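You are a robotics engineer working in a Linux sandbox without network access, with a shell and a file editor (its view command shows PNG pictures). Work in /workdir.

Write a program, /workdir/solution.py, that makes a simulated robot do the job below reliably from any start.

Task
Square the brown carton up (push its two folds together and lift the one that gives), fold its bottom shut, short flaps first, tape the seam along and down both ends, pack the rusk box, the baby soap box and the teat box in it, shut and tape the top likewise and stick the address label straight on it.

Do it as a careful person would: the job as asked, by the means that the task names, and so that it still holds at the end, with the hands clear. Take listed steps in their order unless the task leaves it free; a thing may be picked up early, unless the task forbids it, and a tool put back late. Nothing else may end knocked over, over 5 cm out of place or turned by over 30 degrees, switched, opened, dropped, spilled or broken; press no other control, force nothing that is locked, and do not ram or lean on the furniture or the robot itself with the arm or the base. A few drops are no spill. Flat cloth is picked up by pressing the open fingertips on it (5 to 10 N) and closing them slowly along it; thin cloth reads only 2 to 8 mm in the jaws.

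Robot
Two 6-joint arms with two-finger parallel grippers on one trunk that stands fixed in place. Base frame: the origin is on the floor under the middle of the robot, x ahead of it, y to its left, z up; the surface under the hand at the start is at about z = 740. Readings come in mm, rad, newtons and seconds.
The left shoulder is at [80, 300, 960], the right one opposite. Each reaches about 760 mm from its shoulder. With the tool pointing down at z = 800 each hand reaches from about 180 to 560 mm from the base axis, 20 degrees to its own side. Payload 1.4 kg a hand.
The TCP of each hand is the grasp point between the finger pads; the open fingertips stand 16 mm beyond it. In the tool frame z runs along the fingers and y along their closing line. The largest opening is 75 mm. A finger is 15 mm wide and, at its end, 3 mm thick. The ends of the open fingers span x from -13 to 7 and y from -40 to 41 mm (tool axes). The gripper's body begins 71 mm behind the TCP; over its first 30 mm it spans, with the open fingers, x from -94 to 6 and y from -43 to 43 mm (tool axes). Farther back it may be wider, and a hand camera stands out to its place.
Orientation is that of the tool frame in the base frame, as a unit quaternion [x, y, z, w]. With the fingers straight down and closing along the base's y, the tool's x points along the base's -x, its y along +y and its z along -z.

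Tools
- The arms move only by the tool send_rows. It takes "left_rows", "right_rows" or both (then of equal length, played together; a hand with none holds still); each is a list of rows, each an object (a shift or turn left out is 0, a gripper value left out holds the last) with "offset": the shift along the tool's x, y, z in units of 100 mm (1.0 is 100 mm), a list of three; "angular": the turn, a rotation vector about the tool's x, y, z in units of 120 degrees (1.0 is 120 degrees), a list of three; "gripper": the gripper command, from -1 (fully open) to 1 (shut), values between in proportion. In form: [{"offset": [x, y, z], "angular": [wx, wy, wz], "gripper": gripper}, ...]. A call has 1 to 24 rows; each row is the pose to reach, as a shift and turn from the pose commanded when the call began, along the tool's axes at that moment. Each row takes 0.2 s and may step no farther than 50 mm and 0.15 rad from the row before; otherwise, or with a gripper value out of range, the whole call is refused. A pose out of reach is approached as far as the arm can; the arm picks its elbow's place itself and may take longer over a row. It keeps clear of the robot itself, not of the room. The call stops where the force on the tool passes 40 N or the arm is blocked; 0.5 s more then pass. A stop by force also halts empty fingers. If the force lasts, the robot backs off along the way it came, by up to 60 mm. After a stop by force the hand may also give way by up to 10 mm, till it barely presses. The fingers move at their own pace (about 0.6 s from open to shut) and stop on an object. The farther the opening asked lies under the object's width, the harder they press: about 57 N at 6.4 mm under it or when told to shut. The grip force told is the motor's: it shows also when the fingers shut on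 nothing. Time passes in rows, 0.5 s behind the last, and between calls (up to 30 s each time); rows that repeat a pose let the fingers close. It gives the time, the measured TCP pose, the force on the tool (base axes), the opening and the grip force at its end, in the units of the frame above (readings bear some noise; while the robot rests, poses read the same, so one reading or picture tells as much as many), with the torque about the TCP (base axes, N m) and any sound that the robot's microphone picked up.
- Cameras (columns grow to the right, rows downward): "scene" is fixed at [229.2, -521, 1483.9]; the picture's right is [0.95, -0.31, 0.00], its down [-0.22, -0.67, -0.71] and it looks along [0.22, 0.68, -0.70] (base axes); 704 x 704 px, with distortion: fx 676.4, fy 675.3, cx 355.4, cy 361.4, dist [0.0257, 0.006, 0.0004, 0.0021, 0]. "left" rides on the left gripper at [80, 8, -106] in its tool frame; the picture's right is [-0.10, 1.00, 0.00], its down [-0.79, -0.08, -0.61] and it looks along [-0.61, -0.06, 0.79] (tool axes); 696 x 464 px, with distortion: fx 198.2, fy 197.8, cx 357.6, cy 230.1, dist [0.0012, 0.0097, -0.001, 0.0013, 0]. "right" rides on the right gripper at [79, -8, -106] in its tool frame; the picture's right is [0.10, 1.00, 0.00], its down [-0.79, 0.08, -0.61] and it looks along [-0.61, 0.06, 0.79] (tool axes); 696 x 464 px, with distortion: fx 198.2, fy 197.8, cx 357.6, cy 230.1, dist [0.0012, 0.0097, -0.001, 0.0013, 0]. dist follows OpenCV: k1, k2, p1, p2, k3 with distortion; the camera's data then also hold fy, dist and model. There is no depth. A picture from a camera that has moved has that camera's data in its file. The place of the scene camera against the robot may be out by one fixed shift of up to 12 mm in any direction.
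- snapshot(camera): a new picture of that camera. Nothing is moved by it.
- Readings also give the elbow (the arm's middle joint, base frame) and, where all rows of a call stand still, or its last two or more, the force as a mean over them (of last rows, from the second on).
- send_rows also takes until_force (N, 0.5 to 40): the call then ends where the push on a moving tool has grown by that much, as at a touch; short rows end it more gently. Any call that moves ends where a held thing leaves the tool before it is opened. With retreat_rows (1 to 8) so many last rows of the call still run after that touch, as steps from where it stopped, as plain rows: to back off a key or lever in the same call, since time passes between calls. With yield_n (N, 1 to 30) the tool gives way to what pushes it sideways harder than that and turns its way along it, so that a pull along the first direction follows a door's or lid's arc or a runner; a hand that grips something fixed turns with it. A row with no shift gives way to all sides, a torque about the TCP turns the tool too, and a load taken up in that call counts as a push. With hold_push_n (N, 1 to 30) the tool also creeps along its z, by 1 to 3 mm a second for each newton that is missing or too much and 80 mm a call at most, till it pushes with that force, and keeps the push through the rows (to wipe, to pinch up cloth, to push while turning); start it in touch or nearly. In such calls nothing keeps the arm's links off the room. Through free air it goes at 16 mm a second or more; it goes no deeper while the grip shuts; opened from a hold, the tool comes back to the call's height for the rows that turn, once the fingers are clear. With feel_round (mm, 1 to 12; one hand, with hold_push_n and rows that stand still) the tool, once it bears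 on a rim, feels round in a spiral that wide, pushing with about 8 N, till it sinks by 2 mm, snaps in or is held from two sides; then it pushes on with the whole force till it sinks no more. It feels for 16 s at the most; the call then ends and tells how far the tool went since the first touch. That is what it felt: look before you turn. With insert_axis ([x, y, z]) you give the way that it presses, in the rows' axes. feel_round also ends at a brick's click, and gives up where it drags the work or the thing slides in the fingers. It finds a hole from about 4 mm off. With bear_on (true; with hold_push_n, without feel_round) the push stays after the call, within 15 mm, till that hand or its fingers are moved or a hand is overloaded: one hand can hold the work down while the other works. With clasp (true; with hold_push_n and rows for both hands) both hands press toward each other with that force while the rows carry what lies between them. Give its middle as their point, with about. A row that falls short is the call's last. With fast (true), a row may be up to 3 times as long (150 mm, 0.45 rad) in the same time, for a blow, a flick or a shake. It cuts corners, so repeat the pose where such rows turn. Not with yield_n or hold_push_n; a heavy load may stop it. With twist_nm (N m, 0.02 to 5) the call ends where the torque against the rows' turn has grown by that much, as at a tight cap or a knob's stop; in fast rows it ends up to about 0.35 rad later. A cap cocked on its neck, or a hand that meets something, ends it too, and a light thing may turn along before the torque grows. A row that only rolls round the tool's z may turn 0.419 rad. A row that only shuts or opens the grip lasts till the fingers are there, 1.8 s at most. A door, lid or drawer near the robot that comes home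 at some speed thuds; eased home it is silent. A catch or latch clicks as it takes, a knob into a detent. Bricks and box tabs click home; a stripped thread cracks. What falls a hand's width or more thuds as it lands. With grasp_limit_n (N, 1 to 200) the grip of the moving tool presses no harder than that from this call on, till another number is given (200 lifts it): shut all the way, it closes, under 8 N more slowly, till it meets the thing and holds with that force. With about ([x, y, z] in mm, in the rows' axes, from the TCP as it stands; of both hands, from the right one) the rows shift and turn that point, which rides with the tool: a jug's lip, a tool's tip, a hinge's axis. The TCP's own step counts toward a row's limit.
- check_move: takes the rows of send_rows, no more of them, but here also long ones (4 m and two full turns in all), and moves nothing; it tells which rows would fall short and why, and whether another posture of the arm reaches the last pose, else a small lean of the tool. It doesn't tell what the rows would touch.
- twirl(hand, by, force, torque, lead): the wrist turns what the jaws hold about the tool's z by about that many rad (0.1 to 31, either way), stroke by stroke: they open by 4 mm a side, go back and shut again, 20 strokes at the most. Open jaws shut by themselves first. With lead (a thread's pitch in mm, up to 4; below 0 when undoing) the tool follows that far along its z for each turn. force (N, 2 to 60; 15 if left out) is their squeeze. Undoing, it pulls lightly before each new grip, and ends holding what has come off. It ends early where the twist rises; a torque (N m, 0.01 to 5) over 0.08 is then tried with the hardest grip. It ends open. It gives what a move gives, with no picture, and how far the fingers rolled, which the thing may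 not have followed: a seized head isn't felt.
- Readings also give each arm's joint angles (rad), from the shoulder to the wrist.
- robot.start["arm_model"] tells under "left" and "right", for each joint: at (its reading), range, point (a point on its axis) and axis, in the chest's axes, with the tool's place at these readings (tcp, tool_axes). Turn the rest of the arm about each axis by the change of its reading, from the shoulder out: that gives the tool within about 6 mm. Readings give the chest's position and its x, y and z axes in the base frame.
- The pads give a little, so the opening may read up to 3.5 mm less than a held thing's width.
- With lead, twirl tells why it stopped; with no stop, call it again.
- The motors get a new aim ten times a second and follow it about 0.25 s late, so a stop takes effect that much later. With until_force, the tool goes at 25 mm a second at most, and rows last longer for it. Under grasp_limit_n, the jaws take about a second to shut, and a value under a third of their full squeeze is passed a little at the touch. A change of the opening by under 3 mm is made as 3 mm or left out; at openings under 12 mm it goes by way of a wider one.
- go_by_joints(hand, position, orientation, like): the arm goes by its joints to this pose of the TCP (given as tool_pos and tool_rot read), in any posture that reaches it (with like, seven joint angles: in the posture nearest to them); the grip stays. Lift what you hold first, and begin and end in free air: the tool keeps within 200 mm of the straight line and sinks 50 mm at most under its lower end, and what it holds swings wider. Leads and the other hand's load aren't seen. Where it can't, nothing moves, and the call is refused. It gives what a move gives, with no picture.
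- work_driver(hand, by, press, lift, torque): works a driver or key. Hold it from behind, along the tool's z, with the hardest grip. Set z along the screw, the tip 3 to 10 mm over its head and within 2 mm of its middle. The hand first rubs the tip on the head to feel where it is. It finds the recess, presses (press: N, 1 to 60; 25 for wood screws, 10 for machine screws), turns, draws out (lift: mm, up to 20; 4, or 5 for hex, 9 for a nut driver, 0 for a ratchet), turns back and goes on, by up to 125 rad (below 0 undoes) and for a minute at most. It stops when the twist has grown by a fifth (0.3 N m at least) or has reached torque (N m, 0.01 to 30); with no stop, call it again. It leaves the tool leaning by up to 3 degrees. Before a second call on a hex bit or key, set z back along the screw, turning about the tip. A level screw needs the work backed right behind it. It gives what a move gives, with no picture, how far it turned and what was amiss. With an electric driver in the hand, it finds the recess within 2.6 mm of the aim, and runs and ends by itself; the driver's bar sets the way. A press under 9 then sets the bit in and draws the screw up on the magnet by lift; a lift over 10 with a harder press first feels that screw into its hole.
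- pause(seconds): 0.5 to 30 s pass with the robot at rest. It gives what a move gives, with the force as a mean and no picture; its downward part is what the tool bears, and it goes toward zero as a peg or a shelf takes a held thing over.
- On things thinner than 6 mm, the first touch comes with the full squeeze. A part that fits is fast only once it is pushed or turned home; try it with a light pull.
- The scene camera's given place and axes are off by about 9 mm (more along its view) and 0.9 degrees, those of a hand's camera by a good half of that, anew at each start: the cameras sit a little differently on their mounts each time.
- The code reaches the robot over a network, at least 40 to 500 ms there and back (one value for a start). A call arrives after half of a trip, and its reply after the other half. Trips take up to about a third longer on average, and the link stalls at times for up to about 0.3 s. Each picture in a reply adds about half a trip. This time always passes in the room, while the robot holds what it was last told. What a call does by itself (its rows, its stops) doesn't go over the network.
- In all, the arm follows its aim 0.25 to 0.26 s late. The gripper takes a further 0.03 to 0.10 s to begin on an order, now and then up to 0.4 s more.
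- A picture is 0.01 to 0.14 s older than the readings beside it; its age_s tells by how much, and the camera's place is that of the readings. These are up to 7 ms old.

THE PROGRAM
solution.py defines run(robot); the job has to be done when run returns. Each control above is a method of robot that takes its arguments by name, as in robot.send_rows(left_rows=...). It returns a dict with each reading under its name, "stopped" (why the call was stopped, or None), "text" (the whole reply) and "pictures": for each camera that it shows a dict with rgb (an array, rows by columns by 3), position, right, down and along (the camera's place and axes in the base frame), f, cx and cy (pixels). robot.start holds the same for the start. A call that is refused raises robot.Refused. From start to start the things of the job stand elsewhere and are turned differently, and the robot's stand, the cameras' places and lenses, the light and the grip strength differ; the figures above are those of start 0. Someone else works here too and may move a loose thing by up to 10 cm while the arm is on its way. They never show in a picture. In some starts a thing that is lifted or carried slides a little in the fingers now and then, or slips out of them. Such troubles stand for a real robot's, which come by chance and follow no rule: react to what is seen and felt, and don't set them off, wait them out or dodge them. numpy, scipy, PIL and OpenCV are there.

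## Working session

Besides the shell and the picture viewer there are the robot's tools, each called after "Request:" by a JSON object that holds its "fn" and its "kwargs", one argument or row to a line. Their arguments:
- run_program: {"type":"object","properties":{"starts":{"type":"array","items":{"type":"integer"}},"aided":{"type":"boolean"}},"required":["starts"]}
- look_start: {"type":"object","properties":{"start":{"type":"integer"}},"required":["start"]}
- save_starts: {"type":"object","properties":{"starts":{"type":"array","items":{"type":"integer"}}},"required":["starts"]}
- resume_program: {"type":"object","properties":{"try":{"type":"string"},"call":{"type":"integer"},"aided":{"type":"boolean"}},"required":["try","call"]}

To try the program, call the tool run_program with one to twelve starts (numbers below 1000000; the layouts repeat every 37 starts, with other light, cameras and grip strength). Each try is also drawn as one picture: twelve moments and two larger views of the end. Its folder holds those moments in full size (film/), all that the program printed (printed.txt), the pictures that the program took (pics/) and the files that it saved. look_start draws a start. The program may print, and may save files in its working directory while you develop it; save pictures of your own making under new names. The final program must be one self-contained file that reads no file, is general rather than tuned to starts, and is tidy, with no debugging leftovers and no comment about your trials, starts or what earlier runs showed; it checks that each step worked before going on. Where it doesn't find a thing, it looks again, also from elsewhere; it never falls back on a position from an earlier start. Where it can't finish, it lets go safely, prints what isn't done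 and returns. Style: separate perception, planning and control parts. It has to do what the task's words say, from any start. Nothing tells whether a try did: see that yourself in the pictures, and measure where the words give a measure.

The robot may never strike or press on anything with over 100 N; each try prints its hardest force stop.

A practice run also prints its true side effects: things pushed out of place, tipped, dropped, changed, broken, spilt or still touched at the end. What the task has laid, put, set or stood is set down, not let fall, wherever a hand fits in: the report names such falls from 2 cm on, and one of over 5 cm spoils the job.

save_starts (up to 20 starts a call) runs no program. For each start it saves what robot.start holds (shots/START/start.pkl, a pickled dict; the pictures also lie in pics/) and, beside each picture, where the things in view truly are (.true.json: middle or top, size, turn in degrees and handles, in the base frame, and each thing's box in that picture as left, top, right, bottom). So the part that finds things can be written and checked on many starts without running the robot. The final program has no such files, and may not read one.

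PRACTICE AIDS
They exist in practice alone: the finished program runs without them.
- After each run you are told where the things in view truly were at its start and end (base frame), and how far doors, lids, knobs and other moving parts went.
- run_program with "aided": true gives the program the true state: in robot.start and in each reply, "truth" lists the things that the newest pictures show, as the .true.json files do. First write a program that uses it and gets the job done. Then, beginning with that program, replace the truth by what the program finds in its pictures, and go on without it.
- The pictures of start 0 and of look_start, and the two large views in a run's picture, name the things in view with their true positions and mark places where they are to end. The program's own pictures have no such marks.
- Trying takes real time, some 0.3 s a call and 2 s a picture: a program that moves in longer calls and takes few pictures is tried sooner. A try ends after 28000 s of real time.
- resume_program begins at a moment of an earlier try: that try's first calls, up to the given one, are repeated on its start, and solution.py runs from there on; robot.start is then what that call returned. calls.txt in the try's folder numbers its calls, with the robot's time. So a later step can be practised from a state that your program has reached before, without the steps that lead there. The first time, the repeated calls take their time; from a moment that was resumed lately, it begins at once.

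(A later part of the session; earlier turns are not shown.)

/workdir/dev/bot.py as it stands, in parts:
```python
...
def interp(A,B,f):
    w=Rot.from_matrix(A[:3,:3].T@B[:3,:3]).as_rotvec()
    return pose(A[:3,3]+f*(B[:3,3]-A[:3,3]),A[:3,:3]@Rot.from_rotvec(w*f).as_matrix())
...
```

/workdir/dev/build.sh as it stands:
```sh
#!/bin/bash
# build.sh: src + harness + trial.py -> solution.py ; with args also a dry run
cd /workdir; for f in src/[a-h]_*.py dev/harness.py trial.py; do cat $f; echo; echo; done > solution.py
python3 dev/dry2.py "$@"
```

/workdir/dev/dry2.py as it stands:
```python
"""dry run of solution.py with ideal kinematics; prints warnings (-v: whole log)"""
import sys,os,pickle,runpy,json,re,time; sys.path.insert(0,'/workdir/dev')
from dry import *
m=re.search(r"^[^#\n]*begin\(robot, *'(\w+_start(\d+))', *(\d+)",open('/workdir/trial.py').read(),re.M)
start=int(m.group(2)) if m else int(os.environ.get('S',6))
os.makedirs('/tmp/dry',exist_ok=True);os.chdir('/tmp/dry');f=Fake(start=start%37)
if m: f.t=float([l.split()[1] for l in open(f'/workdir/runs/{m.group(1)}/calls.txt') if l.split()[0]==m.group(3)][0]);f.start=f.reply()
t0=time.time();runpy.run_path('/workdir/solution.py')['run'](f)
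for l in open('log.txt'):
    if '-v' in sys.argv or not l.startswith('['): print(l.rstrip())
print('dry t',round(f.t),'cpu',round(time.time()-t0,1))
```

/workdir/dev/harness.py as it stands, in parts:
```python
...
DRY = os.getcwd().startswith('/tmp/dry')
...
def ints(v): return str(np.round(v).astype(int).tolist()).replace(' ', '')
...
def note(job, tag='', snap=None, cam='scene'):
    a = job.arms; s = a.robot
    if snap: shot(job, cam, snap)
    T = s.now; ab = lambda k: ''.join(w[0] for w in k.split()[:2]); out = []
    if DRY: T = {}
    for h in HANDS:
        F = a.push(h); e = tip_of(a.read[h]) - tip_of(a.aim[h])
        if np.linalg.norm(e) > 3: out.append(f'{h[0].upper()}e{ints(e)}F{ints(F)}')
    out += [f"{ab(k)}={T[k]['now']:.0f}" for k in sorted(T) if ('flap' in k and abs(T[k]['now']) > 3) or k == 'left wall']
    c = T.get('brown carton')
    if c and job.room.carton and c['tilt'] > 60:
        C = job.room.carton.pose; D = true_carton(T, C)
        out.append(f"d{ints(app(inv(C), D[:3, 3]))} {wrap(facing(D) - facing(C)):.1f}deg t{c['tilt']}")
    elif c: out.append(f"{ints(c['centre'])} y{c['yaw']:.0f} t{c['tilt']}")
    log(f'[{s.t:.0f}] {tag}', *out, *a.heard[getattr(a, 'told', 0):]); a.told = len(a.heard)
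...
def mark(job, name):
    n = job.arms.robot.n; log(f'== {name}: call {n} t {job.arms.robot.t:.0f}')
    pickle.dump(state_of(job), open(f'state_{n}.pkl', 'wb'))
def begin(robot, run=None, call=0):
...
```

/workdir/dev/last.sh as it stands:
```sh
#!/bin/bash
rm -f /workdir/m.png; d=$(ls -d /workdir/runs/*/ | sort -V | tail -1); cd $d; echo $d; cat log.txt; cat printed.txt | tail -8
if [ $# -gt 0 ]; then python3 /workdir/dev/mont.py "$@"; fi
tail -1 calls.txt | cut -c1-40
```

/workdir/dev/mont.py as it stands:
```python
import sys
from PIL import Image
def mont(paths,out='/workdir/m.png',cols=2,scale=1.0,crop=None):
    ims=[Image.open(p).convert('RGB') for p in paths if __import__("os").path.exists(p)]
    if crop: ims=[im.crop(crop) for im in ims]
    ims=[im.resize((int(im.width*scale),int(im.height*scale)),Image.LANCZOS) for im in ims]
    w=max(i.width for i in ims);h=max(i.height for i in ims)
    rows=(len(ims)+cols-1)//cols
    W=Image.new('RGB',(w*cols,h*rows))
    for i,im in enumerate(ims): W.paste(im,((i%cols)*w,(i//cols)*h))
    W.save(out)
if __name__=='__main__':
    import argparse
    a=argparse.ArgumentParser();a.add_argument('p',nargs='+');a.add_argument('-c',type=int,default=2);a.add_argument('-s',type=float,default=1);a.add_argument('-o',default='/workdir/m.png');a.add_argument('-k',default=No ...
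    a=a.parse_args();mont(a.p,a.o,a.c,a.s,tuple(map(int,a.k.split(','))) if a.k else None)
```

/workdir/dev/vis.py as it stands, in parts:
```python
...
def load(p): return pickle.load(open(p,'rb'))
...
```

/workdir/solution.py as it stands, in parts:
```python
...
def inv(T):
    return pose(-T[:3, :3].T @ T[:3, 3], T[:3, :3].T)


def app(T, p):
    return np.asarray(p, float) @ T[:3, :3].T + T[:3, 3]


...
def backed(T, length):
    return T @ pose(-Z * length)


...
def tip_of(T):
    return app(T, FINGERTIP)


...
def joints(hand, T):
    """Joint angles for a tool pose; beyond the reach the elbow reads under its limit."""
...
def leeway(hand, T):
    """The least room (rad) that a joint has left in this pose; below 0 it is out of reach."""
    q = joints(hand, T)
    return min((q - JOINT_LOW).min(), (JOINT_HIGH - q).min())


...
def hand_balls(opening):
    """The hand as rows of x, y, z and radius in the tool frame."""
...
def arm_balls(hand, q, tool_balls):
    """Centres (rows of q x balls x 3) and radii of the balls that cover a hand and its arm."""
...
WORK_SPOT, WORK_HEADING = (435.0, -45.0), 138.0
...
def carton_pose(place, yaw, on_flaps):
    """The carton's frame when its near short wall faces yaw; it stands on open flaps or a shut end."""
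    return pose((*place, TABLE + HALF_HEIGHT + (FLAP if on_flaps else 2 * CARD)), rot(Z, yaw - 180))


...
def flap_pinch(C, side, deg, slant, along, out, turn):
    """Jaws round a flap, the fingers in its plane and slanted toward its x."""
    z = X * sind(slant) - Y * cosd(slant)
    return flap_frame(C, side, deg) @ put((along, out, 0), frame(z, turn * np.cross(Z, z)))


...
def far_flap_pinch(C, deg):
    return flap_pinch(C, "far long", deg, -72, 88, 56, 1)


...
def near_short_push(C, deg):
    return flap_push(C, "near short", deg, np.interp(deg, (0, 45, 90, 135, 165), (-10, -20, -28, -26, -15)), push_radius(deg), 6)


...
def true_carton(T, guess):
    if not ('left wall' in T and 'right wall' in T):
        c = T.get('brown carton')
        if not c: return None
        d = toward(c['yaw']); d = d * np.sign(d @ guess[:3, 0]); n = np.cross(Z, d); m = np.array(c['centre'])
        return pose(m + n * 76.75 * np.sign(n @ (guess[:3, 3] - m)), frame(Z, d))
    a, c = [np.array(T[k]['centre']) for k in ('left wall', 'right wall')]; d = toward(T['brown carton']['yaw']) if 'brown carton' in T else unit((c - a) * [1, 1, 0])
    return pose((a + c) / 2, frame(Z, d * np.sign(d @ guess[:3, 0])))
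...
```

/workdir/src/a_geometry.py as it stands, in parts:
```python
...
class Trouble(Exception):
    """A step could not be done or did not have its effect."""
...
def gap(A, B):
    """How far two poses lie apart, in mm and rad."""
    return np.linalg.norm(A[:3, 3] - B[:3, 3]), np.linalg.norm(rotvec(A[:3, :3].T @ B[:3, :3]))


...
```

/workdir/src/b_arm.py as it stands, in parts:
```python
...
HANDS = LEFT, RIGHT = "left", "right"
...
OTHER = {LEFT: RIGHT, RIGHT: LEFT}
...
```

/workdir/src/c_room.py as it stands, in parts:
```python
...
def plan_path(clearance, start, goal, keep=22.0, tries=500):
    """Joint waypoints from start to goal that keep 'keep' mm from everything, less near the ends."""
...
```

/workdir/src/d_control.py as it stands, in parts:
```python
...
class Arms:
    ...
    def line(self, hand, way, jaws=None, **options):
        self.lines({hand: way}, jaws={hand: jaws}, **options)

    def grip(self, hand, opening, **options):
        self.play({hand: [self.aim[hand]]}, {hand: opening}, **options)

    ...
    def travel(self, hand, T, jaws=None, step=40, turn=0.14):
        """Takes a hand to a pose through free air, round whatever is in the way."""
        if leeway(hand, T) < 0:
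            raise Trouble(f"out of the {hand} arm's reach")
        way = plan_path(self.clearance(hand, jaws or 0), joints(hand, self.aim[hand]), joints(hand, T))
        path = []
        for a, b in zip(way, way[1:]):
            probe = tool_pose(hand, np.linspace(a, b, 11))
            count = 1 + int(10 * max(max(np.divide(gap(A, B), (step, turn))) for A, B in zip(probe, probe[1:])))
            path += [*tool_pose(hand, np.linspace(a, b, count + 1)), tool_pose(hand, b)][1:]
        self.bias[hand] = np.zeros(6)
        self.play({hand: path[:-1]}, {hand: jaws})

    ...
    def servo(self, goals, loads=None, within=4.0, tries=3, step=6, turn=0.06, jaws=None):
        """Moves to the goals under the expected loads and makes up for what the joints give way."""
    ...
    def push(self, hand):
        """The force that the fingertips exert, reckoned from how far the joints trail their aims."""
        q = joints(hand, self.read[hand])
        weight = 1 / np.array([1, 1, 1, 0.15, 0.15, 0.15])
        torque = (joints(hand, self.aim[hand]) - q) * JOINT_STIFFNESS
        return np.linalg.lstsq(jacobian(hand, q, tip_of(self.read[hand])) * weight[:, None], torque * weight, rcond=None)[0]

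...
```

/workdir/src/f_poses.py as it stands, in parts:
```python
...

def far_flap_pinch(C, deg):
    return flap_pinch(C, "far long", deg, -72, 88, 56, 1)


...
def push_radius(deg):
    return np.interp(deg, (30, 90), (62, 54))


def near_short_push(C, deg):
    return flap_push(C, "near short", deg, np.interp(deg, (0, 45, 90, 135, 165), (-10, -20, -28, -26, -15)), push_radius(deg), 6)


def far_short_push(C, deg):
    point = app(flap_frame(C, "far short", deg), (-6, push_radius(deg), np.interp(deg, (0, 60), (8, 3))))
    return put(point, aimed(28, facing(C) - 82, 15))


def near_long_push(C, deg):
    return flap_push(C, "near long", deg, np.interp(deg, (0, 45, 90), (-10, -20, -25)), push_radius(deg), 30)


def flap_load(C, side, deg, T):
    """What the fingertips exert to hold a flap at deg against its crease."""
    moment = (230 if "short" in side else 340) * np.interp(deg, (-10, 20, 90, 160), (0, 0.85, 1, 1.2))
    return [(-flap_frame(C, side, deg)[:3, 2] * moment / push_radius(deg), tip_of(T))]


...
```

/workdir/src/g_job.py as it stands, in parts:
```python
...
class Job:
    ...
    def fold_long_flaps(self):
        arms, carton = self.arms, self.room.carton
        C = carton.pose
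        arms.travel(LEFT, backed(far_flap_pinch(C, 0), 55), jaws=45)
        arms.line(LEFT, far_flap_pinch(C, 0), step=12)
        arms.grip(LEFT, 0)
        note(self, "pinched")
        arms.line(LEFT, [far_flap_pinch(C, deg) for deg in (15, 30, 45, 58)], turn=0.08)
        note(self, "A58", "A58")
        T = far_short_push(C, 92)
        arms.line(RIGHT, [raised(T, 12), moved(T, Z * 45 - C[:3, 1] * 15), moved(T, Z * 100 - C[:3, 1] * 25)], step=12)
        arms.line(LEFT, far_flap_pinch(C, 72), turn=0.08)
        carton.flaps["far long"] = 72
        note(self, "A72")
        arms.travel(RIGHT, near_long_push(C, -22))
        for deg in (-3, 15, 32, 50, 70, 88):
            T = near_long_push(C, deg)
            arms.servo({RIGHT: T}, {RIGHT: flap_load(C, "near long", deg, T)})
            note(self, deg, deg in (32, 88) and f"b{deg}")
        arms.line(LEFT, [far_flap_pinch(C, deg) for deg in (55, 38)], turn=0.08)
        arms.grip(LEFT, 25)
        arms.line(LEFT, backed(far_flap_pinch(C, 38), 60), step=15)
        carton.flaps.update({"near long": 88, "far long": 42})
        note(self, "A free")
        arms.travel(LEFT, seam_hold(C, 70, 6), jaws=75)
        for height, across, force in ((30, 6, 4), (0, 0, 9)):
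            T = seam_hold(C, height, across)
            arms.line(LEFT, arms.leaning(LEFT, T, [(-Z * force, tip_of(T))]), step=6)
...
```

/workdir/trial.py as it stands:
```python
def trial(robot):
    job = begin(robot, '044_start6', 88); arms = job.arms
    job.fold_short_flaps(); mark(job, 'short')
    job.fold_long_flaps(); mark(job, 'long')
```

Request:
{"fn": "resume_program", "kwargs": {
  "try": "044_start6",
  "call": 88,
  "aided": true
}}

```text
start 6: the program ran to its end; ended at 182 s after 21 calls; force stops 1, the hardest at 54 N; side effects: carton right bottom is still touched; carton left bottom is still touched; picture: runs/045_start6/film.png
truly, at the start (base frame, mm): brown carton middle [386.0, -45.0, 742.0], turned -90.0 degrees; rusk box middle [286.0, 178.0, 760.0], turned -86.0 degrees; brown carton inside top [341.0, -45.0, 818.0], turned -90.0 degrees; baby soap box middle [391.0, 177.0, 756.0], turned -88.0 degrees; teat box middle [388.0, 361.0, 760.0], turned -171.0 degrees; address label middle [520.0, 190.0, 815.0], turned -90.0 degrees; brown carton left bottom flap middle [301.0, -10.0, 748.0], turned to 0.0 degrees (shut 90.0, open 0.0); brown carton front bottom flap middle [297.0, -45.0, 742.0], turned to 0.0 degrees (shut 90.0, open 0.0); brown carton left wall middle [386.0, -10.0, 748.0], turned to 2.0 degrees (shut 90.0, open 0.0); brown carton back bottom flap middle [297.0, -195.0, 751.0], turned to 0.0 degrees (shut 90.0, open 0.0); brown carton back wall middle [386.0, -195.0, 751.0], turned to 178.0 degrees (shut 90.0, open 0.0); brown carton left top flap middle [471.0, -10.0, 748.0], turned to 0.0 degrees (shut 90.0, open 0.0); brown carton right bottom flap middle [301.0, -230.0, 744.0], turned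 to -0.0 degrees (shut 90.0, open 0.0); brown carton front top flap middle [475.0, -45.0, 742.0], turned to 0.0 degrees (shut 90.0, open 0.0); brown carton right wall middle [386.0, -230.0, 744.0], turned to 2.0 degrees (shut 90.0, open 0.0); label feeder middle [546.0, 190.0, 777.0], turned -90.0 degrees
truly, at the end (base frame, mm): brown carton middle [425.0, -122.0, 866.0], turned -31.0 degrees; rusk box middle [286.0, 178.0, 760.0], turned -86.0 degrees; baby soap box middle [391.0, 177.0, 756.0], turned -88.0 degrees; teat box middle [388.0, 361.0, 760.0], turned -171.0 degrees; brown carton right bottom flap middle [540.0, -97.0, 923.0], turned to 72.7 degrees (shut 90.0, open 0.0); brown carton left bottom flap middle [389.0, -12.0, 947.0], turned to 23.3 degrees (shut 90.0, open 0.0); brown carton left wall middle [377.0, -4.0, 865.0], turned to 82.7 degrees (shut 90.0, open 0.0); brown carton front bottom flap middle [425.0, -122.0, 955.0], turned to -1.4 degrees (shut 90.0, open 0.0); brown carton right wall middle [568.0, -120.0, 865.0], turned to 82.7 degrees (shut 90.0, open 0.0); brown carton back bottom flap middle [527.0, 10.0, 951.0], turned to -18.7 degrees (shut 90.0, open 0.0); brown carton back wall middle [520.0, -2.0, 864.0], turned to 97.3 degrees (shut 90.0, open 0.0); brown carton left top flap middle [376.0, -5.0, 780.0], turned to 0.4 degrees (shut 90.0, open 0.0); brown carton right top flap middle [568.0, -122.0, 780.0], turned to -1.5 degrees (shut 90.0, open 0.0); brown carton front top flap middle [424.0, -124.0, 778.0], turned to -1.2 degrees (shut 90.0, open 0.0); brown carton back top flap middle [514.0, -11.0, 777.0], turned to 14.6 degrees (shut 90.0, open 0.0); carton leaflet middle [736.0, -66.0, 873.0], turned -88.0 degrees
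truly, parts that move: brown carton left bottom flap turns from 90 (shut) to 0 (open) degrees: 0 at the start, 0 to 26.6 on the way, 23.3 at the end; brown carton front bottom flap turns from 90 (shut) to 0 (open) degrees: 0 at the start, -8.2 to 1.2 on the way, -1.4 at the end; brown carton left wall turns from 90 (shut) to 0 (open) degrees: 2 at the start, 2 to 82.7 on the way, 82.7 at the end; brown carton back bottom flap turns from 90 (shut) to 0 (open) degrees: 0 at the start, -32.5 to 0 on the way, -18.7 at the end; brown carton back wall turns from 90 (shut) to 0 (open) degrees: 178 at the start, 97.3 to 178 on the way, 97.3 at the end; brown carton left top flap turns from 90 (shut) to 0 (open) degrees: 0 at the start, 0 to 1.1 on the way, 0.4 at the end; brown carton right bottom flap turns from 90 (shut) to 0 (open) degrees: -0 at the start, -0 to 72.7 on the way, 72.7 at the end; brown carton front top flap turns from 90 (shut) to 0 (open) degrees: 0 at the start, -7.2 to 5.4 on the way, -1.2 at the end
```

```bash
cd /workdir; dev/last.sh a92.png a163.png short.png A58.png b32.png b88.png land.png held.png -c 4 -s 0.8 -k 280,130,620,480
```

```text
/workdir/runs/045_start6/
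[156] at short flaps Re[3,2,3]F[0,0,-2] bb=-15 lw=81 d[0,0,0] 0.0deg t90
[158] -3 bb=-15 lw=81 d[6,0,0] 0.0deg t90
[162] 15 Le[-7,6,1]F[2,-2,-3] Re[12,-5,1]F[-3,2,0] bb=-15 lb=15 lw=82 rb=10 d[5,1,0] 0.0deg t90
[165] 32 Le[-15,17,-4]F[3,-4,0] Re[17,-6,3]F[-3,3,-2] bb=-15 lb=24 lw=80 rb=32 d[6,-2,0] -1.0deg t90
[170] 50 Le[-20,31,-9]F[4,-8,-3] Re[22,-9,3]F[-5,4,-1] bb=-25 fb=-7 ft=5 lb=26 lw=71 rb=56 d[15,-18,0] 4.0deg t90
[175] 70 Le[-36,50,-18]F[7,-12,-5] Re[42,-10,19]F[-5,9,-17] bb=-32 bt=9 fb=-6 lb=26 lw=72 rb=64 d[19,-12,0] 7.0deg t90
[179] 92 Le[-26,63,-9]F[7,-19,-21] Re[71,-1,26]F[-10,8,-19] bb=-32 bt=19 fb=-4 ft=-7 lb=26 lw=77 rb=71 d[24,2,-2] 7.0deg t91
Traceback (most recent call last):
  File "solution.py", line 722, in run
  File "solution.py", line 728, in trial
  File "solution.py", line 580, in fold_short_flaps
  File "solution.py", line 432, in servo
  File "solution.py", line 395, in lines
  File "solution.py", line 384, in play
<run_path>.Trouble: stopped in row 5 (left hand): the force on the tool passed its limit at 54 N (the readings are from after the stop); the commanded pose is now the measured one

109 181.7 s send_rows
```

View /workdir/m.png

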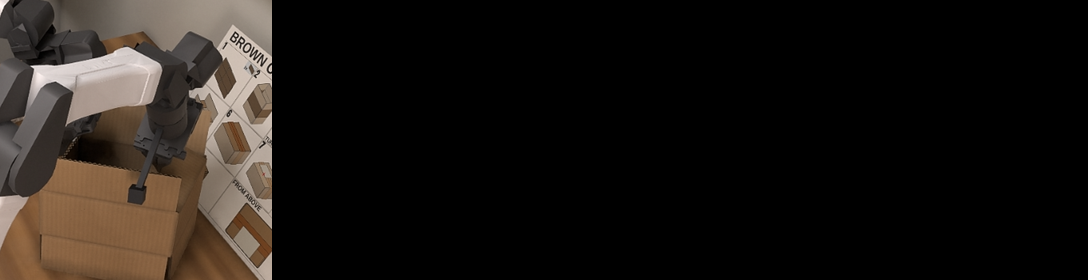

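```bash
cd /workdir; cat > /tmp/t.py <<'E'
import runpy,os,pickle; os.chdir('/tmp/dry'); g=runpy.run_path('/workdir/solution.py'); globals().update(g)
for n in ('a32','a92'):
    p=pickle.load(open(f'/workdir/runs/045_start6/{n}.pkl','rb'));T=p['truth']
    C=true_carton(T,carton_pose(WORK_SPOT,138,True));I=inv(C)
    print(n,'L',app(I,tip_of(p['read']['left'])),'R',app(I,tip_of(p['read']['right'])),'Lz',I[:3,:3]@p['read']['left'][:3,2]*100)
    for k,t in T.items():
        if 'bottom flap' in k or 'wall' in k: print('  ',k,app(I,t['centre']),t['size'],t.get('now'))
E
python3 /tmp/t.py; python3 dev/mont.py runs/045_start6/a32.png runs/045_start6/film/*1[01]*.png -c 3 -s 1.4 -k 300,200,600,480; ls runs/045_start6/film
```

```text
a32 L [-95.8  -4.   97.6] R [ 78.4  -3.1 103.2] Lz [ 28.1   0.9 -96. ]
00_127s.png
01_135s.png
02_135s.png
03_143s.png
04_150s.png
05_158s.png
06_158s.png
07_166s.png
08_175s.png
09_180s.png
10_180s.png
11_182s.pngTraceback (most recent call last):
  File "/tmp/t.py", line 7, in <module>
    if 'bottom flap' in k or 'wall' in k: print('  ',k,app(I,t['centre']),t['size'],t.get('now'))
                                                                          ~^^^^^^^^
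KeyError: 'size'
```

View /workdir/runs/045_start6/film.png

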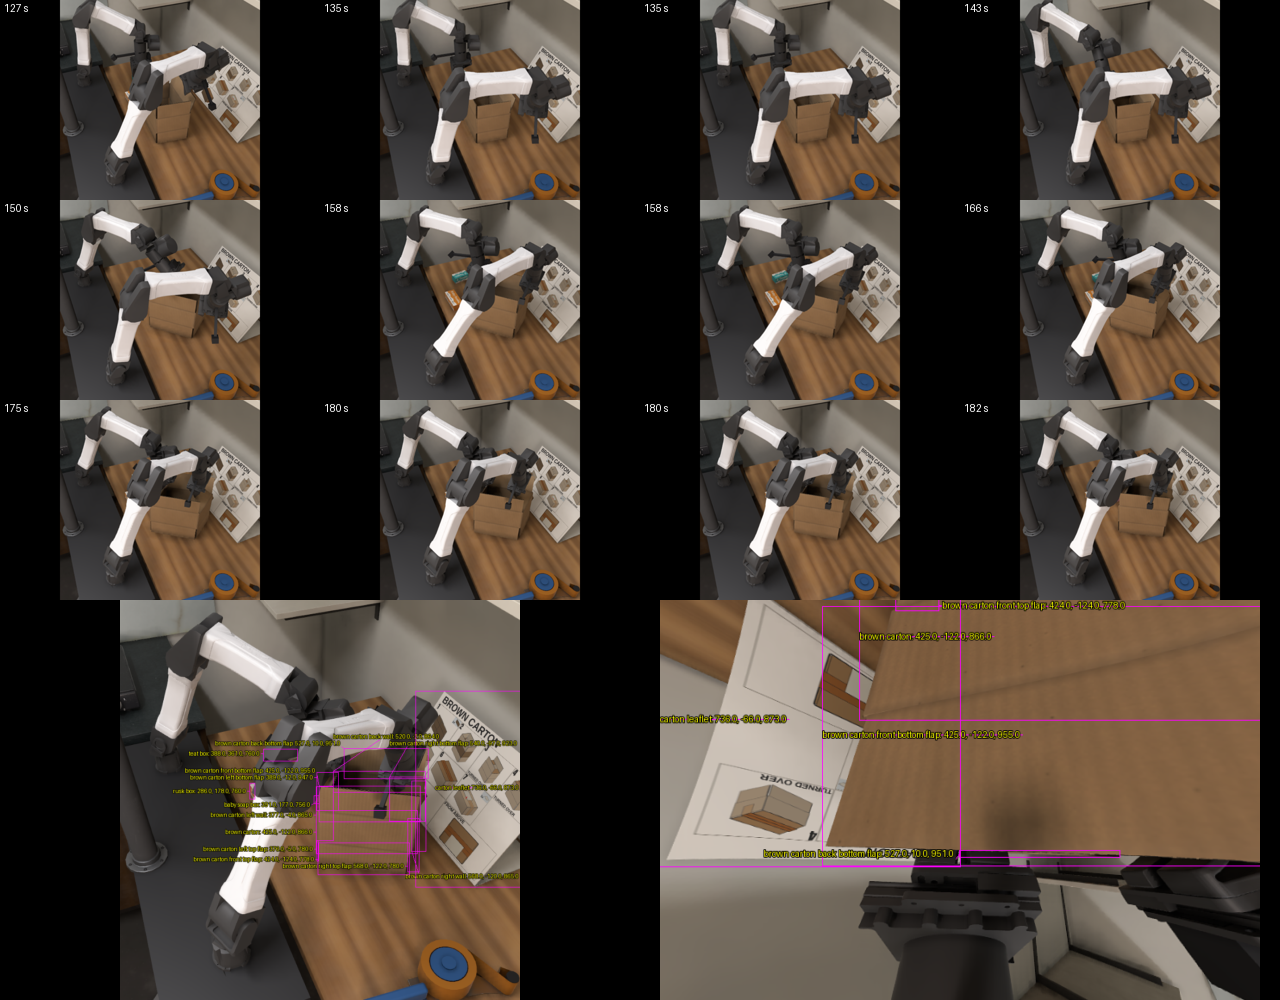

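```bash
cd /workdir; sed -i "s/t\['size'\],//" /tmp/t.py; python3 /tmp/t.py
```

```text
a32 L [-95.8  -4.   97.6] R [ 78.4  -3.1 103.2] Lz [ 28.1   0.9 -96. ]
   left bottom flap [-95.5  -3.3  82. ] 24.4
   right bottom flap [92.   4.1 80. ] 31.6
   left wall [-111.8   -0.9    0. ] 80.1
   front bottom flap [-12.  -76.9  89. ] -1.8
   right wall [111.8   0.9   0. ] 80.0
   back bottom flap [12.1 85.4 88. ] -14.6
   back wall [12.6 76.2  0. ] 100.0
a92 L [-111.4   13.    45.4] R [45.5  1.  62.2] Lz [ 35.8  -1.1 -93.4]
   left bottom flap [-95.8  -1.6  81. ] 25.6
   right bottom flap [76.9  8.9 59. ] 70.9
   left wall [-112.     0.2    0. ] 77.4
   front bottom flap [-16.  -75.9  91. ] -3.5
   right wall [112.   -0.2   0. ] 77.4
   back bottom flap [16.5 97.3 81. ] -32.3
   back wall [16.5 75.1 -2. ] 102.6
```

```bash
cd /workdir
cat > /tmp/t.py <<'E'
import runpy,os; os.chdir('/tmp/dry'); g=runpy.run_path('/workdir/solution.py'); globals().update(g)
def apart(TL,TR,wl=0,wr=4):
    a,ra=arm_balls(LEFT,joints(LEFT,TL),hand_balls(wl));b,rb=arm_balls(RIGHT,joints(RIGHT,TR),hand_balls(wr))
    return (cdist(a[0],b[0])-ra[:,None]-rb).min()
for on in (True,False):
  C=carton_pose(WORK_SPOT,WORK_HEADING,on)
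  for deg in (0,-20):
    for slant in (-30,-10,10):
      for along in (60,85):
        T=flap_pinch(C,'near long',deg,slant,along,52,1)
        print(on,deg,slant,along,'m%.2f'%leeway(RIGHT,T),'%.2f'%leeway(RIGHT,backed(T,50)),ints(np.degrees(joints(RIGHT,T))),ints([apart(near_short_push(C,a),T) for a in (0,45,90,135,163)]),int(apart(far_flap_pinch(C,0),T)),'cam',ints(inv(C)[:3,:3]@T[:3,0]*10))
E
python3 /tmp/t.py
```

```text
True 0 -30 60 m-0.37 -0.90 [17,44,43,109,65,-125] [66,46,52,53,43] 172 cam [9,0,-5]
True 0 -30 85 m-0.51 -1.03 [14,53,28,117,66,-128] [90,69,73,78,66] 196 cam [9,0,-5]
True 0 -10 60 m-0.03 -0.30 [25,30,64,90,81,-114] [24,5,12,17,3] 136 cam [10,0,-2]
True 0 -10 85 m-0.07 -0.38 [21,33,59,92,81,-117] [41,26,35,40,25] 159 cam [10,0,-2]
True 0 10 60 m0.21 -0.00 [34,22,79,76,100,-105] [4,-5,1,-5,-11] 102 cam [10,0,2]
True 0 10 85 m0.17 -0.00 [30,24,77,76,100,-108] [1,9,6,10,-5] 118 cam [10,0,2]
True -20 -30 60 m-0.30 -0.39 [10,21,82,82,55,-135] [75,59,68,86,80] 200 cam [9,2,-5]
True -20 -30 85 m-0.36 -0.45 [7,25,76,86,55,-139] [97,78,88,104,97] 221 cam [9,2,-5]
True -20 -10 60 m-0.01 -0.06 [19,7,98,62,72,-119] [36,28,32,55,50] 165 cam [10,1,-2]
True -20 -10 85 m-0.08 -0.13 [15,11,94,63,71,-123] [56,38,46,70,62] 185 cam [10,1,-2]
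True -20 10 60 m0.19 0.20 [30,1,109,48,94,-107] [28,21,16,31,34] 140 cam [10,-1,2]
True -20 10 85 m0.12 0.13 [26,3,108,48,92,-111] [29,26,21,29,38] 157 cam [10,-1,2]
False 0 -30 60 m-0.12 -0.34 [17,41,64,91,65,-125] [66,46,52,53,43] 172 cam [9,0,-5]
False 0 -30 85 m-0.18 -0.50 [14,46,56,96,66,-128] [90,69,73,78,66] 196 cam [9,0,-5]
False 0 -10 60 m0.08 0.04 [25,30,81,74,81,-114] [24,5,12,17,3] 136 cam [10,0,-2]
False 0 -10 85 m0.02 0.00 [21,32,77,76,81,-117] [41,26,35,40,25] 159 cam [10,0,-2]
False 0 10 60 m0.23 0.26 [34,24,93,61,100,-105] [4,-5,1,-5,-11] 102 cam [10,0,2]
False 0 10 85 m0.17 0.19 [30,25,91,61,100,-108] [1,9,6,10,-5] 118 cam [10,0,2]
False -20 -30 60 m-0.30 -0.39 [10,23,95,67,55,-135] [75,59,68,86,80] 200 cam [9,2,-5]
False -20 -30 85 m-0.36 -0.45 [7,27,90,71,55,-139] [97,78,88,104,97] 221 cam [9,2,-5]
False -20 -10 60 m-0.01 -0.06 [19,10,111,46,72,-119] [36,28,32,55,50] 165 cam [10,1,-2]
False -20 -10 85 m-0.08 -0.13 [15,13,108,48,71,-123] [56,38,46,70,62] 185 cam [10,1,-2]
False -20 10 60 m0.19 0.20 [30,5,122,32,94,-107] [28,21,16,31,34] 140 cam [10,-1,2]
False -20 10 85 m0.12 0.13 [26,6,120,32,92,-111] [29,26,21,29,38] 157 cam [10,-1,2]
```

```bash
cd /workdir; sed -i "s/slant,along,52,1)/slant,along,52,-1)/; s/for on in (True,False)/for on in (True,)/; s/(-30,-10,10)/(-50,-30,-10,10)/;s/(60,85)/(80,)/" /tmp/t.py; python3 /tmp/t.py
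```

```text
True 0 -50 80 m-1.17 -1.59 [4,74,-9,155,57,33] [100,87,85,97,104] 228 cam [-6,0,8]
True 0 -30 80 m-0.74 -1.16 [7,66,4,131,68,45] [92,85,84,84,91] 218 cam [-9,0,5]
True 0 -10 80 m-0.21 -0.70 [12,48,37,100,82,54] [50,33,48,57,54] 172 cam [-10,0,2]
True 0 10 80 m0.10 -0.15 [19,32,61,82,99,61] [7,5,6,27,23] 136 cam [-10,0,-2]
True -20 -50 80 m-0.73 -1.14 [0,74,12,130,48,18] [154,132,110,102,102] 234 cam [-6,-3,7]
True -20 -30 80 m-0.04 -0.34 [1,43,59,90,56,35] [129,113,115,106,103] 232 cam [-9,-2,5]
True -20 -10 80 m0.35 0.15 [6,24,80,68,69,47] [88,79,84,105,102] 213 cam [-10,-1,2]
True -20 10 80 m0.63 0.45 [13,10,96,52,87,57] [59,57,57,69,76] 178 cam [-10,1,-2]
```

```bash
cd /workdir; cat > dev/sub.py <<'E'
import re
def sub(f,a,b):
    f='/workdir/src/'+f if '/' not in f else f
    s=open(f).read();assert a in s,a;open(f,'w').write(s.replace(a,b))
def redef(f,name,text):
    """replace a def (top level or method) by text"""
    f='/workdir/src/'+f if '/' not in f else f
    s=open(f).read();m=re.search(r'^( *)def '+name+r'\(.*?(?=^\1(?:def |class |[A-Z#@])|^\S|\Z)',s,re.S|re.M) if False else None
    L=s.split('\n');i=next(k for k,l in enumerate(L) if re.match(r' *def '+name+r'\(',l));ind=len(L[i])-len(L[i].lstrip())
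    j=next((k for k in range(i+1,len(L)) if L[k].strip() and len(L[k])-len(L[k].lstrip())<=ind),len(L))
    while not L[j-1].strip(): j-=1
    open(f,'w').write('\n'.join(L[:i]+text.strip('\n').split('\n')+L[j:]))
def add(f,text):
    f='/workdir/src/'+f;s=open(f).read().rstrip('\n');open(f,'w').write(s+'\n'+text.rstrip('\n')+'\n')
E
cat > /tmp/e.py <<'E'
import sys; sys.path.insert(0,'/workdir/dev')
from sub import *
sub('f_poses.py','def far_flap_pinch','''def steadying_pinch(C):
    return flap_pinch(C, "near long", -17, 8, 68, 54, -1)


def far_flap_pinch''')
sub('f_poses.py','push_radius(deg), 6)','push_radius(deg), np.interp(deg, (30, 90), (25, 4)))')
sub('f_poses.py','(-6, push_radius(deg), np.interp','(np.interp(deg, (30, 90), (15, -6)), push_radius(deg), np.interp')
redef('g_job.py','fold_short_flaps','''
    def pinch(self, hand, T, opening=50):
        """Takes a flap between the jaws."""
        self.arms.travel(hand, backed(T, 50), jaws=opening)
        self.arms.line(hand, T, step=12)
        self.arms.grip(hand, 0)
        if not 0.8 < self.arms.opening[hand] < 6:
            raise Trouble("the jaws did not get the flap")

    def push_flap(self, hand, side, push, angles, held_at):
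        """One hand pushes a flap over while the other steadies the carton by its pinch."""
        arms, C = self.arms, self.room.carton.pose
        arms.travel(hand, push(C, -22), jaws=0)
        for deg in angles:
            T = push(C, deg)
            (force, point), = load = flap_load(C, side, deg, T)
            miss = arms.servo({hand: T, OTHER[hand]: held_at}, {hand: load, OTHER[hand]: [(-force * (1, 1, 0), tip_of(held_at))]}, tries=2)
            note(self, f"{side} {deg} miss {miss:.0f}", deg == angles[-1] and side.replace(" ", "_"))
        self.room.carton.flaps[side] = min(deg, 90)

    def fold_short_flaps(self):
        arms, carton = self.arms, self.room.carton
        C = carton.pose
        self.pinch(RIGHT, steadying_pinch(C), 60)
        carton.flaps["near long"] = -17
        self.push_flap(LEFT, "near short", near_short_push, (15, 35, 60, 90, 125, 163), steadying_pinch(C))
        arms.line(LEFT, [near_short_push(C, deg) for deg in (140, 115, 90, 60)], step=12, turn=0.1)
        self.pinch(LEFT, far_flap_pinch(C, 0))
        note(self, "pinched")
        arms.grip(RIGHT, 45)
        arms.line(RIGHT, backed(steadying_pinch(C), 45))
        carton.flaps["near long"] = -8
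        self.push_flap(RIGHT, "far short", far_short_push, (15, 35, 60, 92), far_flap_pinch(C, 0))
''')
s=open('/workdir/src/g_job.py').read()
a=s.index('        arms.travel(LEFT, backed(far_flap_pinch(C, 0), 55)');b=s.index('        arms.line(LEFT, [far_flap_pinch(C, deg) for deg in (15')
s=s[:a]+'        arms.bias[LEFT] *= 0\n'+s[b:]
a=s.index('        arms.travel(RIGHT, near_long_push(C, -22))');b=s.index('        arms.line(LEFT, [far_flap_pinch(C, deg) for deg in (55')
s=s[:a]+'        self.push_flap(RIGHT, "near long", near_long_push, (15, 35, 60, 88), far_flap_pinch(C, 72))\n'+s[b:]
open('/workdir/src/g_job.py','w').write(s)
sub('g_job.py','if not 0.8 <','if not DRY and not 0.8 <')
E
python3 /tmp/e.py; dev/build.sh | grep -v "push_flap.*\(short\|long\)'"; grep -h "pinched" runs/035_start6/log.txt | head -2; grep -h " w " runs/02[78]_start6/log.txt | head -5
```

```text
  ! pinch:573 m0.35 {'r:other arm': -16}
  ! pinch:574 m0.39 {'r:near long': 6, 'r:other arm': -21}
  ! pinch:575 m0.53 {'r:near long': 7, 'r:other arm': -19}
  ! push_flap:582 m0.08 {'l:other arm': -21}
  ! fold_short_flaps:596 m0.61 {'l:carton': -40, 'l:near short': -1}
  ! fold_short_flaps:599 m0.54 {'r:near long': -1}
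== short: call 119 t 208
  ! fold_long_flaps:608 m0.41 {'l:far long': -2}
  ! fold_long_flaps:611 m0.35 {'r:carton': 1, 'r:far short': 3}
  ! fold_long_flaps:616 m0.30 {'l:far long': -1}
  ! fold_long_flaps:624 m0.91 {'l:far long': -2}
  ! fold_long_flaps:624 m1.02 {'l:carton': -15, 'l:near short': -1, 'l:near long': -1, 'l:far long': -2}
  ! fold_long_flaps:626 m1.04 {'l:carton': -20, 'l:near short': 0, 'l:near long': -2, 'l:far long': -2}
== long: call 142 t 248
dry t 248 cpu 0.9
```

```bash
cd /workdir; cat > /tmp/e.py <<'E'
import sys; sys.path.insert(0,'/workdir/dev')
from sub import *
sub('g_job.py','        self.pinch(RIGHT, steadying_pinch(C), 60)','        arms.travel(LEFT, near_short_push(C, -22), jaws=0)\n        self.pinch(RIGHT, steadying_pinch(C), 60)')
sub('d_control.py','''        way = plan_path(''','''        if max(np.divide(gap(self.aim[hand], T), (1, 0.01))) < 1:
            return
        way = plan_path(''')
sub('/workdir/dev/harness.py',"    out += [f\"{ab(k)}","    out += [f'w{a.opening[h]:.1f}' for h in HANDS if 'pinch' in str(tag)]\n    out += [f\"{ab(k)}")
sub('g_job.py','if not DRY and not 0.8 <','if not DRY and not -1 <')
E
python3 /tmp/e.py; dev/build.sh | grep "arm\|rror\|rouble"
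```

```text
(no output)
```

Request:
{"fn": "resume_program", "kwargs": {
  "try": "044_start6",
  "call": 88,
  "aided": true
}}

```text
start 6: the program ran to its end; ended at 254 s after 54 calls; force stops 0; side effects: carton left bottom is still touched; carton front bottom is still touched; picture: runs/046_start6/film.png
truly, at the start (base frame, mm): brown carton middle [386.0, -45.0, 742.0], turned -90.0 degrees; rusk box middle [286.0, 178.0, 760.0], turned -86.0 degrees; brown carton inside top [341.0, -45.0, 818.0], turned -90.0 degrees; baby soap box middle [391.0, 177.0, 756.0], turned -88.0 degrees; teat box middle [388.0, 361.0, 760.0], turned -171.0 degrees; address label middle [520.0, 190.0, 815.0], turned -90.0 degrees; brown carton left bottom flap middle [301.0, -10.0, 748.0], turned to 0.0 degrees (shut 90.0, open 0.0); brown carton front bottom flap middle [297.0, -45.0, 742.0], turned to 0.0 degrees (shut 90.0, open 0.0); brown carton left wall middle [386.0, -10.0, 748.0], turned to 2.0 degrees (shut 90.0, open 0.0); brown carton back bottom flap middle [297.0, -195.0, 751.0], turned to 0.0 degrees (shut 90.0, open 0.0); brown carton back wall middle [386.0, -195.0, 751.0], turned to 178.0 degrees (shut 90.0, open 0.0); brown carton left top flap middle [471.0, -10.0, 748.0], turned to 0.0 degrees (shut 90.0, open 0.0); brown carton right bottom flap middle [301.0, -230.0, 744.0], turned to -0.0 degrees (shut 90.0, open 0.0); brown carton front top flap middle [475.0, -45.0, 742.0], turned to 0.0 degrees (shut 90.0, open 0.0); brown carton right wall middle [386.0, -230.0, 744.0], turned to 2.0 degrees (shut 90.0, open 0.0); label feeder middle [546.0, 190.0, 777.0], turned -90.0 degrees
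truly, at the end (base frame, mm): brown carton middle [444.0, -53.0, 867.0], turned -53.0 degrees; rusk box middle [286.0, 178.0, 760.0], turned -86.0 degrees; brown carton inside top [506.0, -7.0, 911.0], turned -53.0 degrees; baby soap box middle [391.0, 177.0, 756.0], turned -88.0 degrees; brown carton front bottom flap middle [451.0, -48.0, 955.0], turned to 13.2 degrees (shut 90.0, open 0.0); brown carton left bottom flap middle [450.0, 71.0, 946.0], turned to -31.0 degrees (shut 90.0, open 0.0); brown carton right bottom flap middle [585.0, -128.0, 953.0], turned to -0.0 degrees (shut 90.0, open 0.0); brown carton left top flap middle [453.0, 52.0, 781.0], turned to -1.3 degrees (shut 90.0, open 0.0); brown carton front top flap middle [444.0, -54.0, 778.0], turned to -0.3 degrees (shut 90.0, open 0.0); brown carton back bottom flap middle [602.0, -18.0, 955.0], turned to -14.6 degrees (shut 90.0, open 0.0); brown carton right wall middle [586.0, -129.0, 868.0], turned to 63.5 degrees (shut 90.0, open 0.0); brown carton back wall middle [595.0, -24.0, 867.0], turned to 116.5 degrees (shut 90.0, open 0.0); brown carton back top flap middle [593.0, -26.0, 778.0], turned to 3.5 degrees (shut 90.0, open 0.0); brown carton right top flap middle [586.0, -129.0, 783.0], turned to -0.1 degrees (shut 90.0, open 0.0); carton leaflet middle [754.0, -59.0, 873.0], turned -90.0 degrees; blue tape gun middle [414.0, -451.0, 769.0], turned -6.0 degrees
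truly, parts that move: brown carton left bottom flap turns from 90 (shut) to 0 (open) degrees: 0 at the start, -31.4 to 13.1 on the way, -31 at the end; brown carton front bottom flap turns from 90 (shut) to 0 (open) degrees: 0 at the start, -11.1 to 18.2 on the way, 13.2 at the end; brown carton left wall turns from 90 (shut) to 0 (open) degrees: 2 at the start, 2 to 81.4 on the way, 61.6 at the end; brown carton back bottom flap turns from 90 (shut) to 0 (open) degrees: 0 at the start, -14.6 to 0 on the way, -14.6 at the end; brown carton back wall turns from 90 (shut) to 0 (open) degrees: 178 at the start, 98.6 to 178 on the way, 116.5 at the end; brown carton left top flap turns from 90 (shut) to 0 (open) degrees: 0 at the start, -5.5 to 1.1 on the way, -1.3 at the end; brown carton right bottom flap turns from 90 (shut) to 0 (open) degrees: -0 at the start, -0 to -0 on the way, -0 at the end; brown carton front top flap turns from 90 (shut) to 0 (open) degrees: 0 at the start, -0.7 to 8.1 on the way, -0.3 at the end
```

```bash
cd /workdir; dev/last.sh near_short.png far_short.png A58.png near_long.png land.png held.png -c 3 -s 1 -k 280,130,620,480
```

```text
/workdir/runs/046_start6/
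[165] near short 15 miss 5 Re[3,-4,0]F[0,2,-1] bb=-15 fb=-4 lb=4 lw=59 d[29,-10,10] -2.0deg t80
[166] near short 35 miss 2 Le[-5,3,1]F[2,-1,-2] Re[2,-4,0]F[0,2,0] bb=-15 fb=-5 lb=6 lw=52 d[37,-14,8] -1.0deg t81
[169] near short 60 miss 4 Le[-3,3,-2]F[1,-1,1] Re[-4,-3,-1]F[1,2,-1] bb=-15 fb=-5 lb=6 lw=43 d[46,-24,8] -1.0deg t80
[172] near short 90 miss 6 Re[-9,-1,-2]F[2,1,0] bb=-15 fb=-4 lb=5 lw=37 d[53,-27,7] -1.0deg t80
[176] near short 125 miss 6 Re[-14,0,-4]F[3,0,0] bb=-15 fb=-5 lb=6 lw=31 d[59,-33,6] -2.0deg t80
[179] near short 163 miss 21 Le[22,-37,19]F[0,5,-17] Re[-10,2,-4]F[2,-2,3] bb=-15 fb=-11 ft=8 lb=13 lw=26 d[63,-38,1] -2.0deg t85
[192] pinched Re[-7,0,-3]F[1,-1,2] w0.0 w2.6 bb=-15 lw=60 d[40,2,16] -1.0deg t75
[202] far short 15 miss 5 bb=-15 lw=64 d[49,-2,0] -9.0deg t90
[204] far short 35 miss 2 bb=-15 lw=64 d[49,-2,0] -9.0deg t90
[207] far short 60 miss 2 bb=-15 lw=64 d[49,-2,0] -9.0deg t90
[210] far short 92 miss 4 bb=-15 lw=64 d[49,-2,0] -9.0deg t90
== short: call 119 t 210
[215] A58 bb=-15 lw=64 d[49,-2,0] -9.0deg t90
[221] A72 bb=-15 lw=64 d[49,-2,0] -9.0deg t90
[228] near long 15 miss 8 bb=-15 lw=63 d[52,24,0] -9.0deg t90
[229] near long 35 miss 4 Re[-3,-2,2]F[1,1,-4] bb=-15 fb=4 lw=63 d[52,25,0] -9.0deg t90
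[232] near long 60 miss 7 Re[-6,-6,0]F[1,2,-2] bb=-15 bt=4 fb=8 lw=62 d[53,41,2] -8.0deg t91
[236] near long 88 miss 7 Le[1,5,-2]F[0,-2,0] Re[11,2,17]F[3,4,-19] bb=-15 bt=6 fb=18 lb=-6 d[20,58,0] -8.0deg t90
[242] A free Re[4,0,6]F[1,2,-7] bb=-15 bt=4 fb=14 lb=-3 d[25,72,0] -10.0deg t90
[249] landed Le[13,-7,10]F[-2,1,-3] Re[3,2,6]F[1,1,-7] bb=-15 bt=4 fb=13 lb=-31 d[22,73,0] -10.0deg t90
[253] held Le[20,-14,16]F[-3,1,-6] bb=-15 bt=4 fb=13 lb=-31 d[20,73,0] -10.0deg t90
== long: call 142 t 253
142 253.5 s snapshot
```

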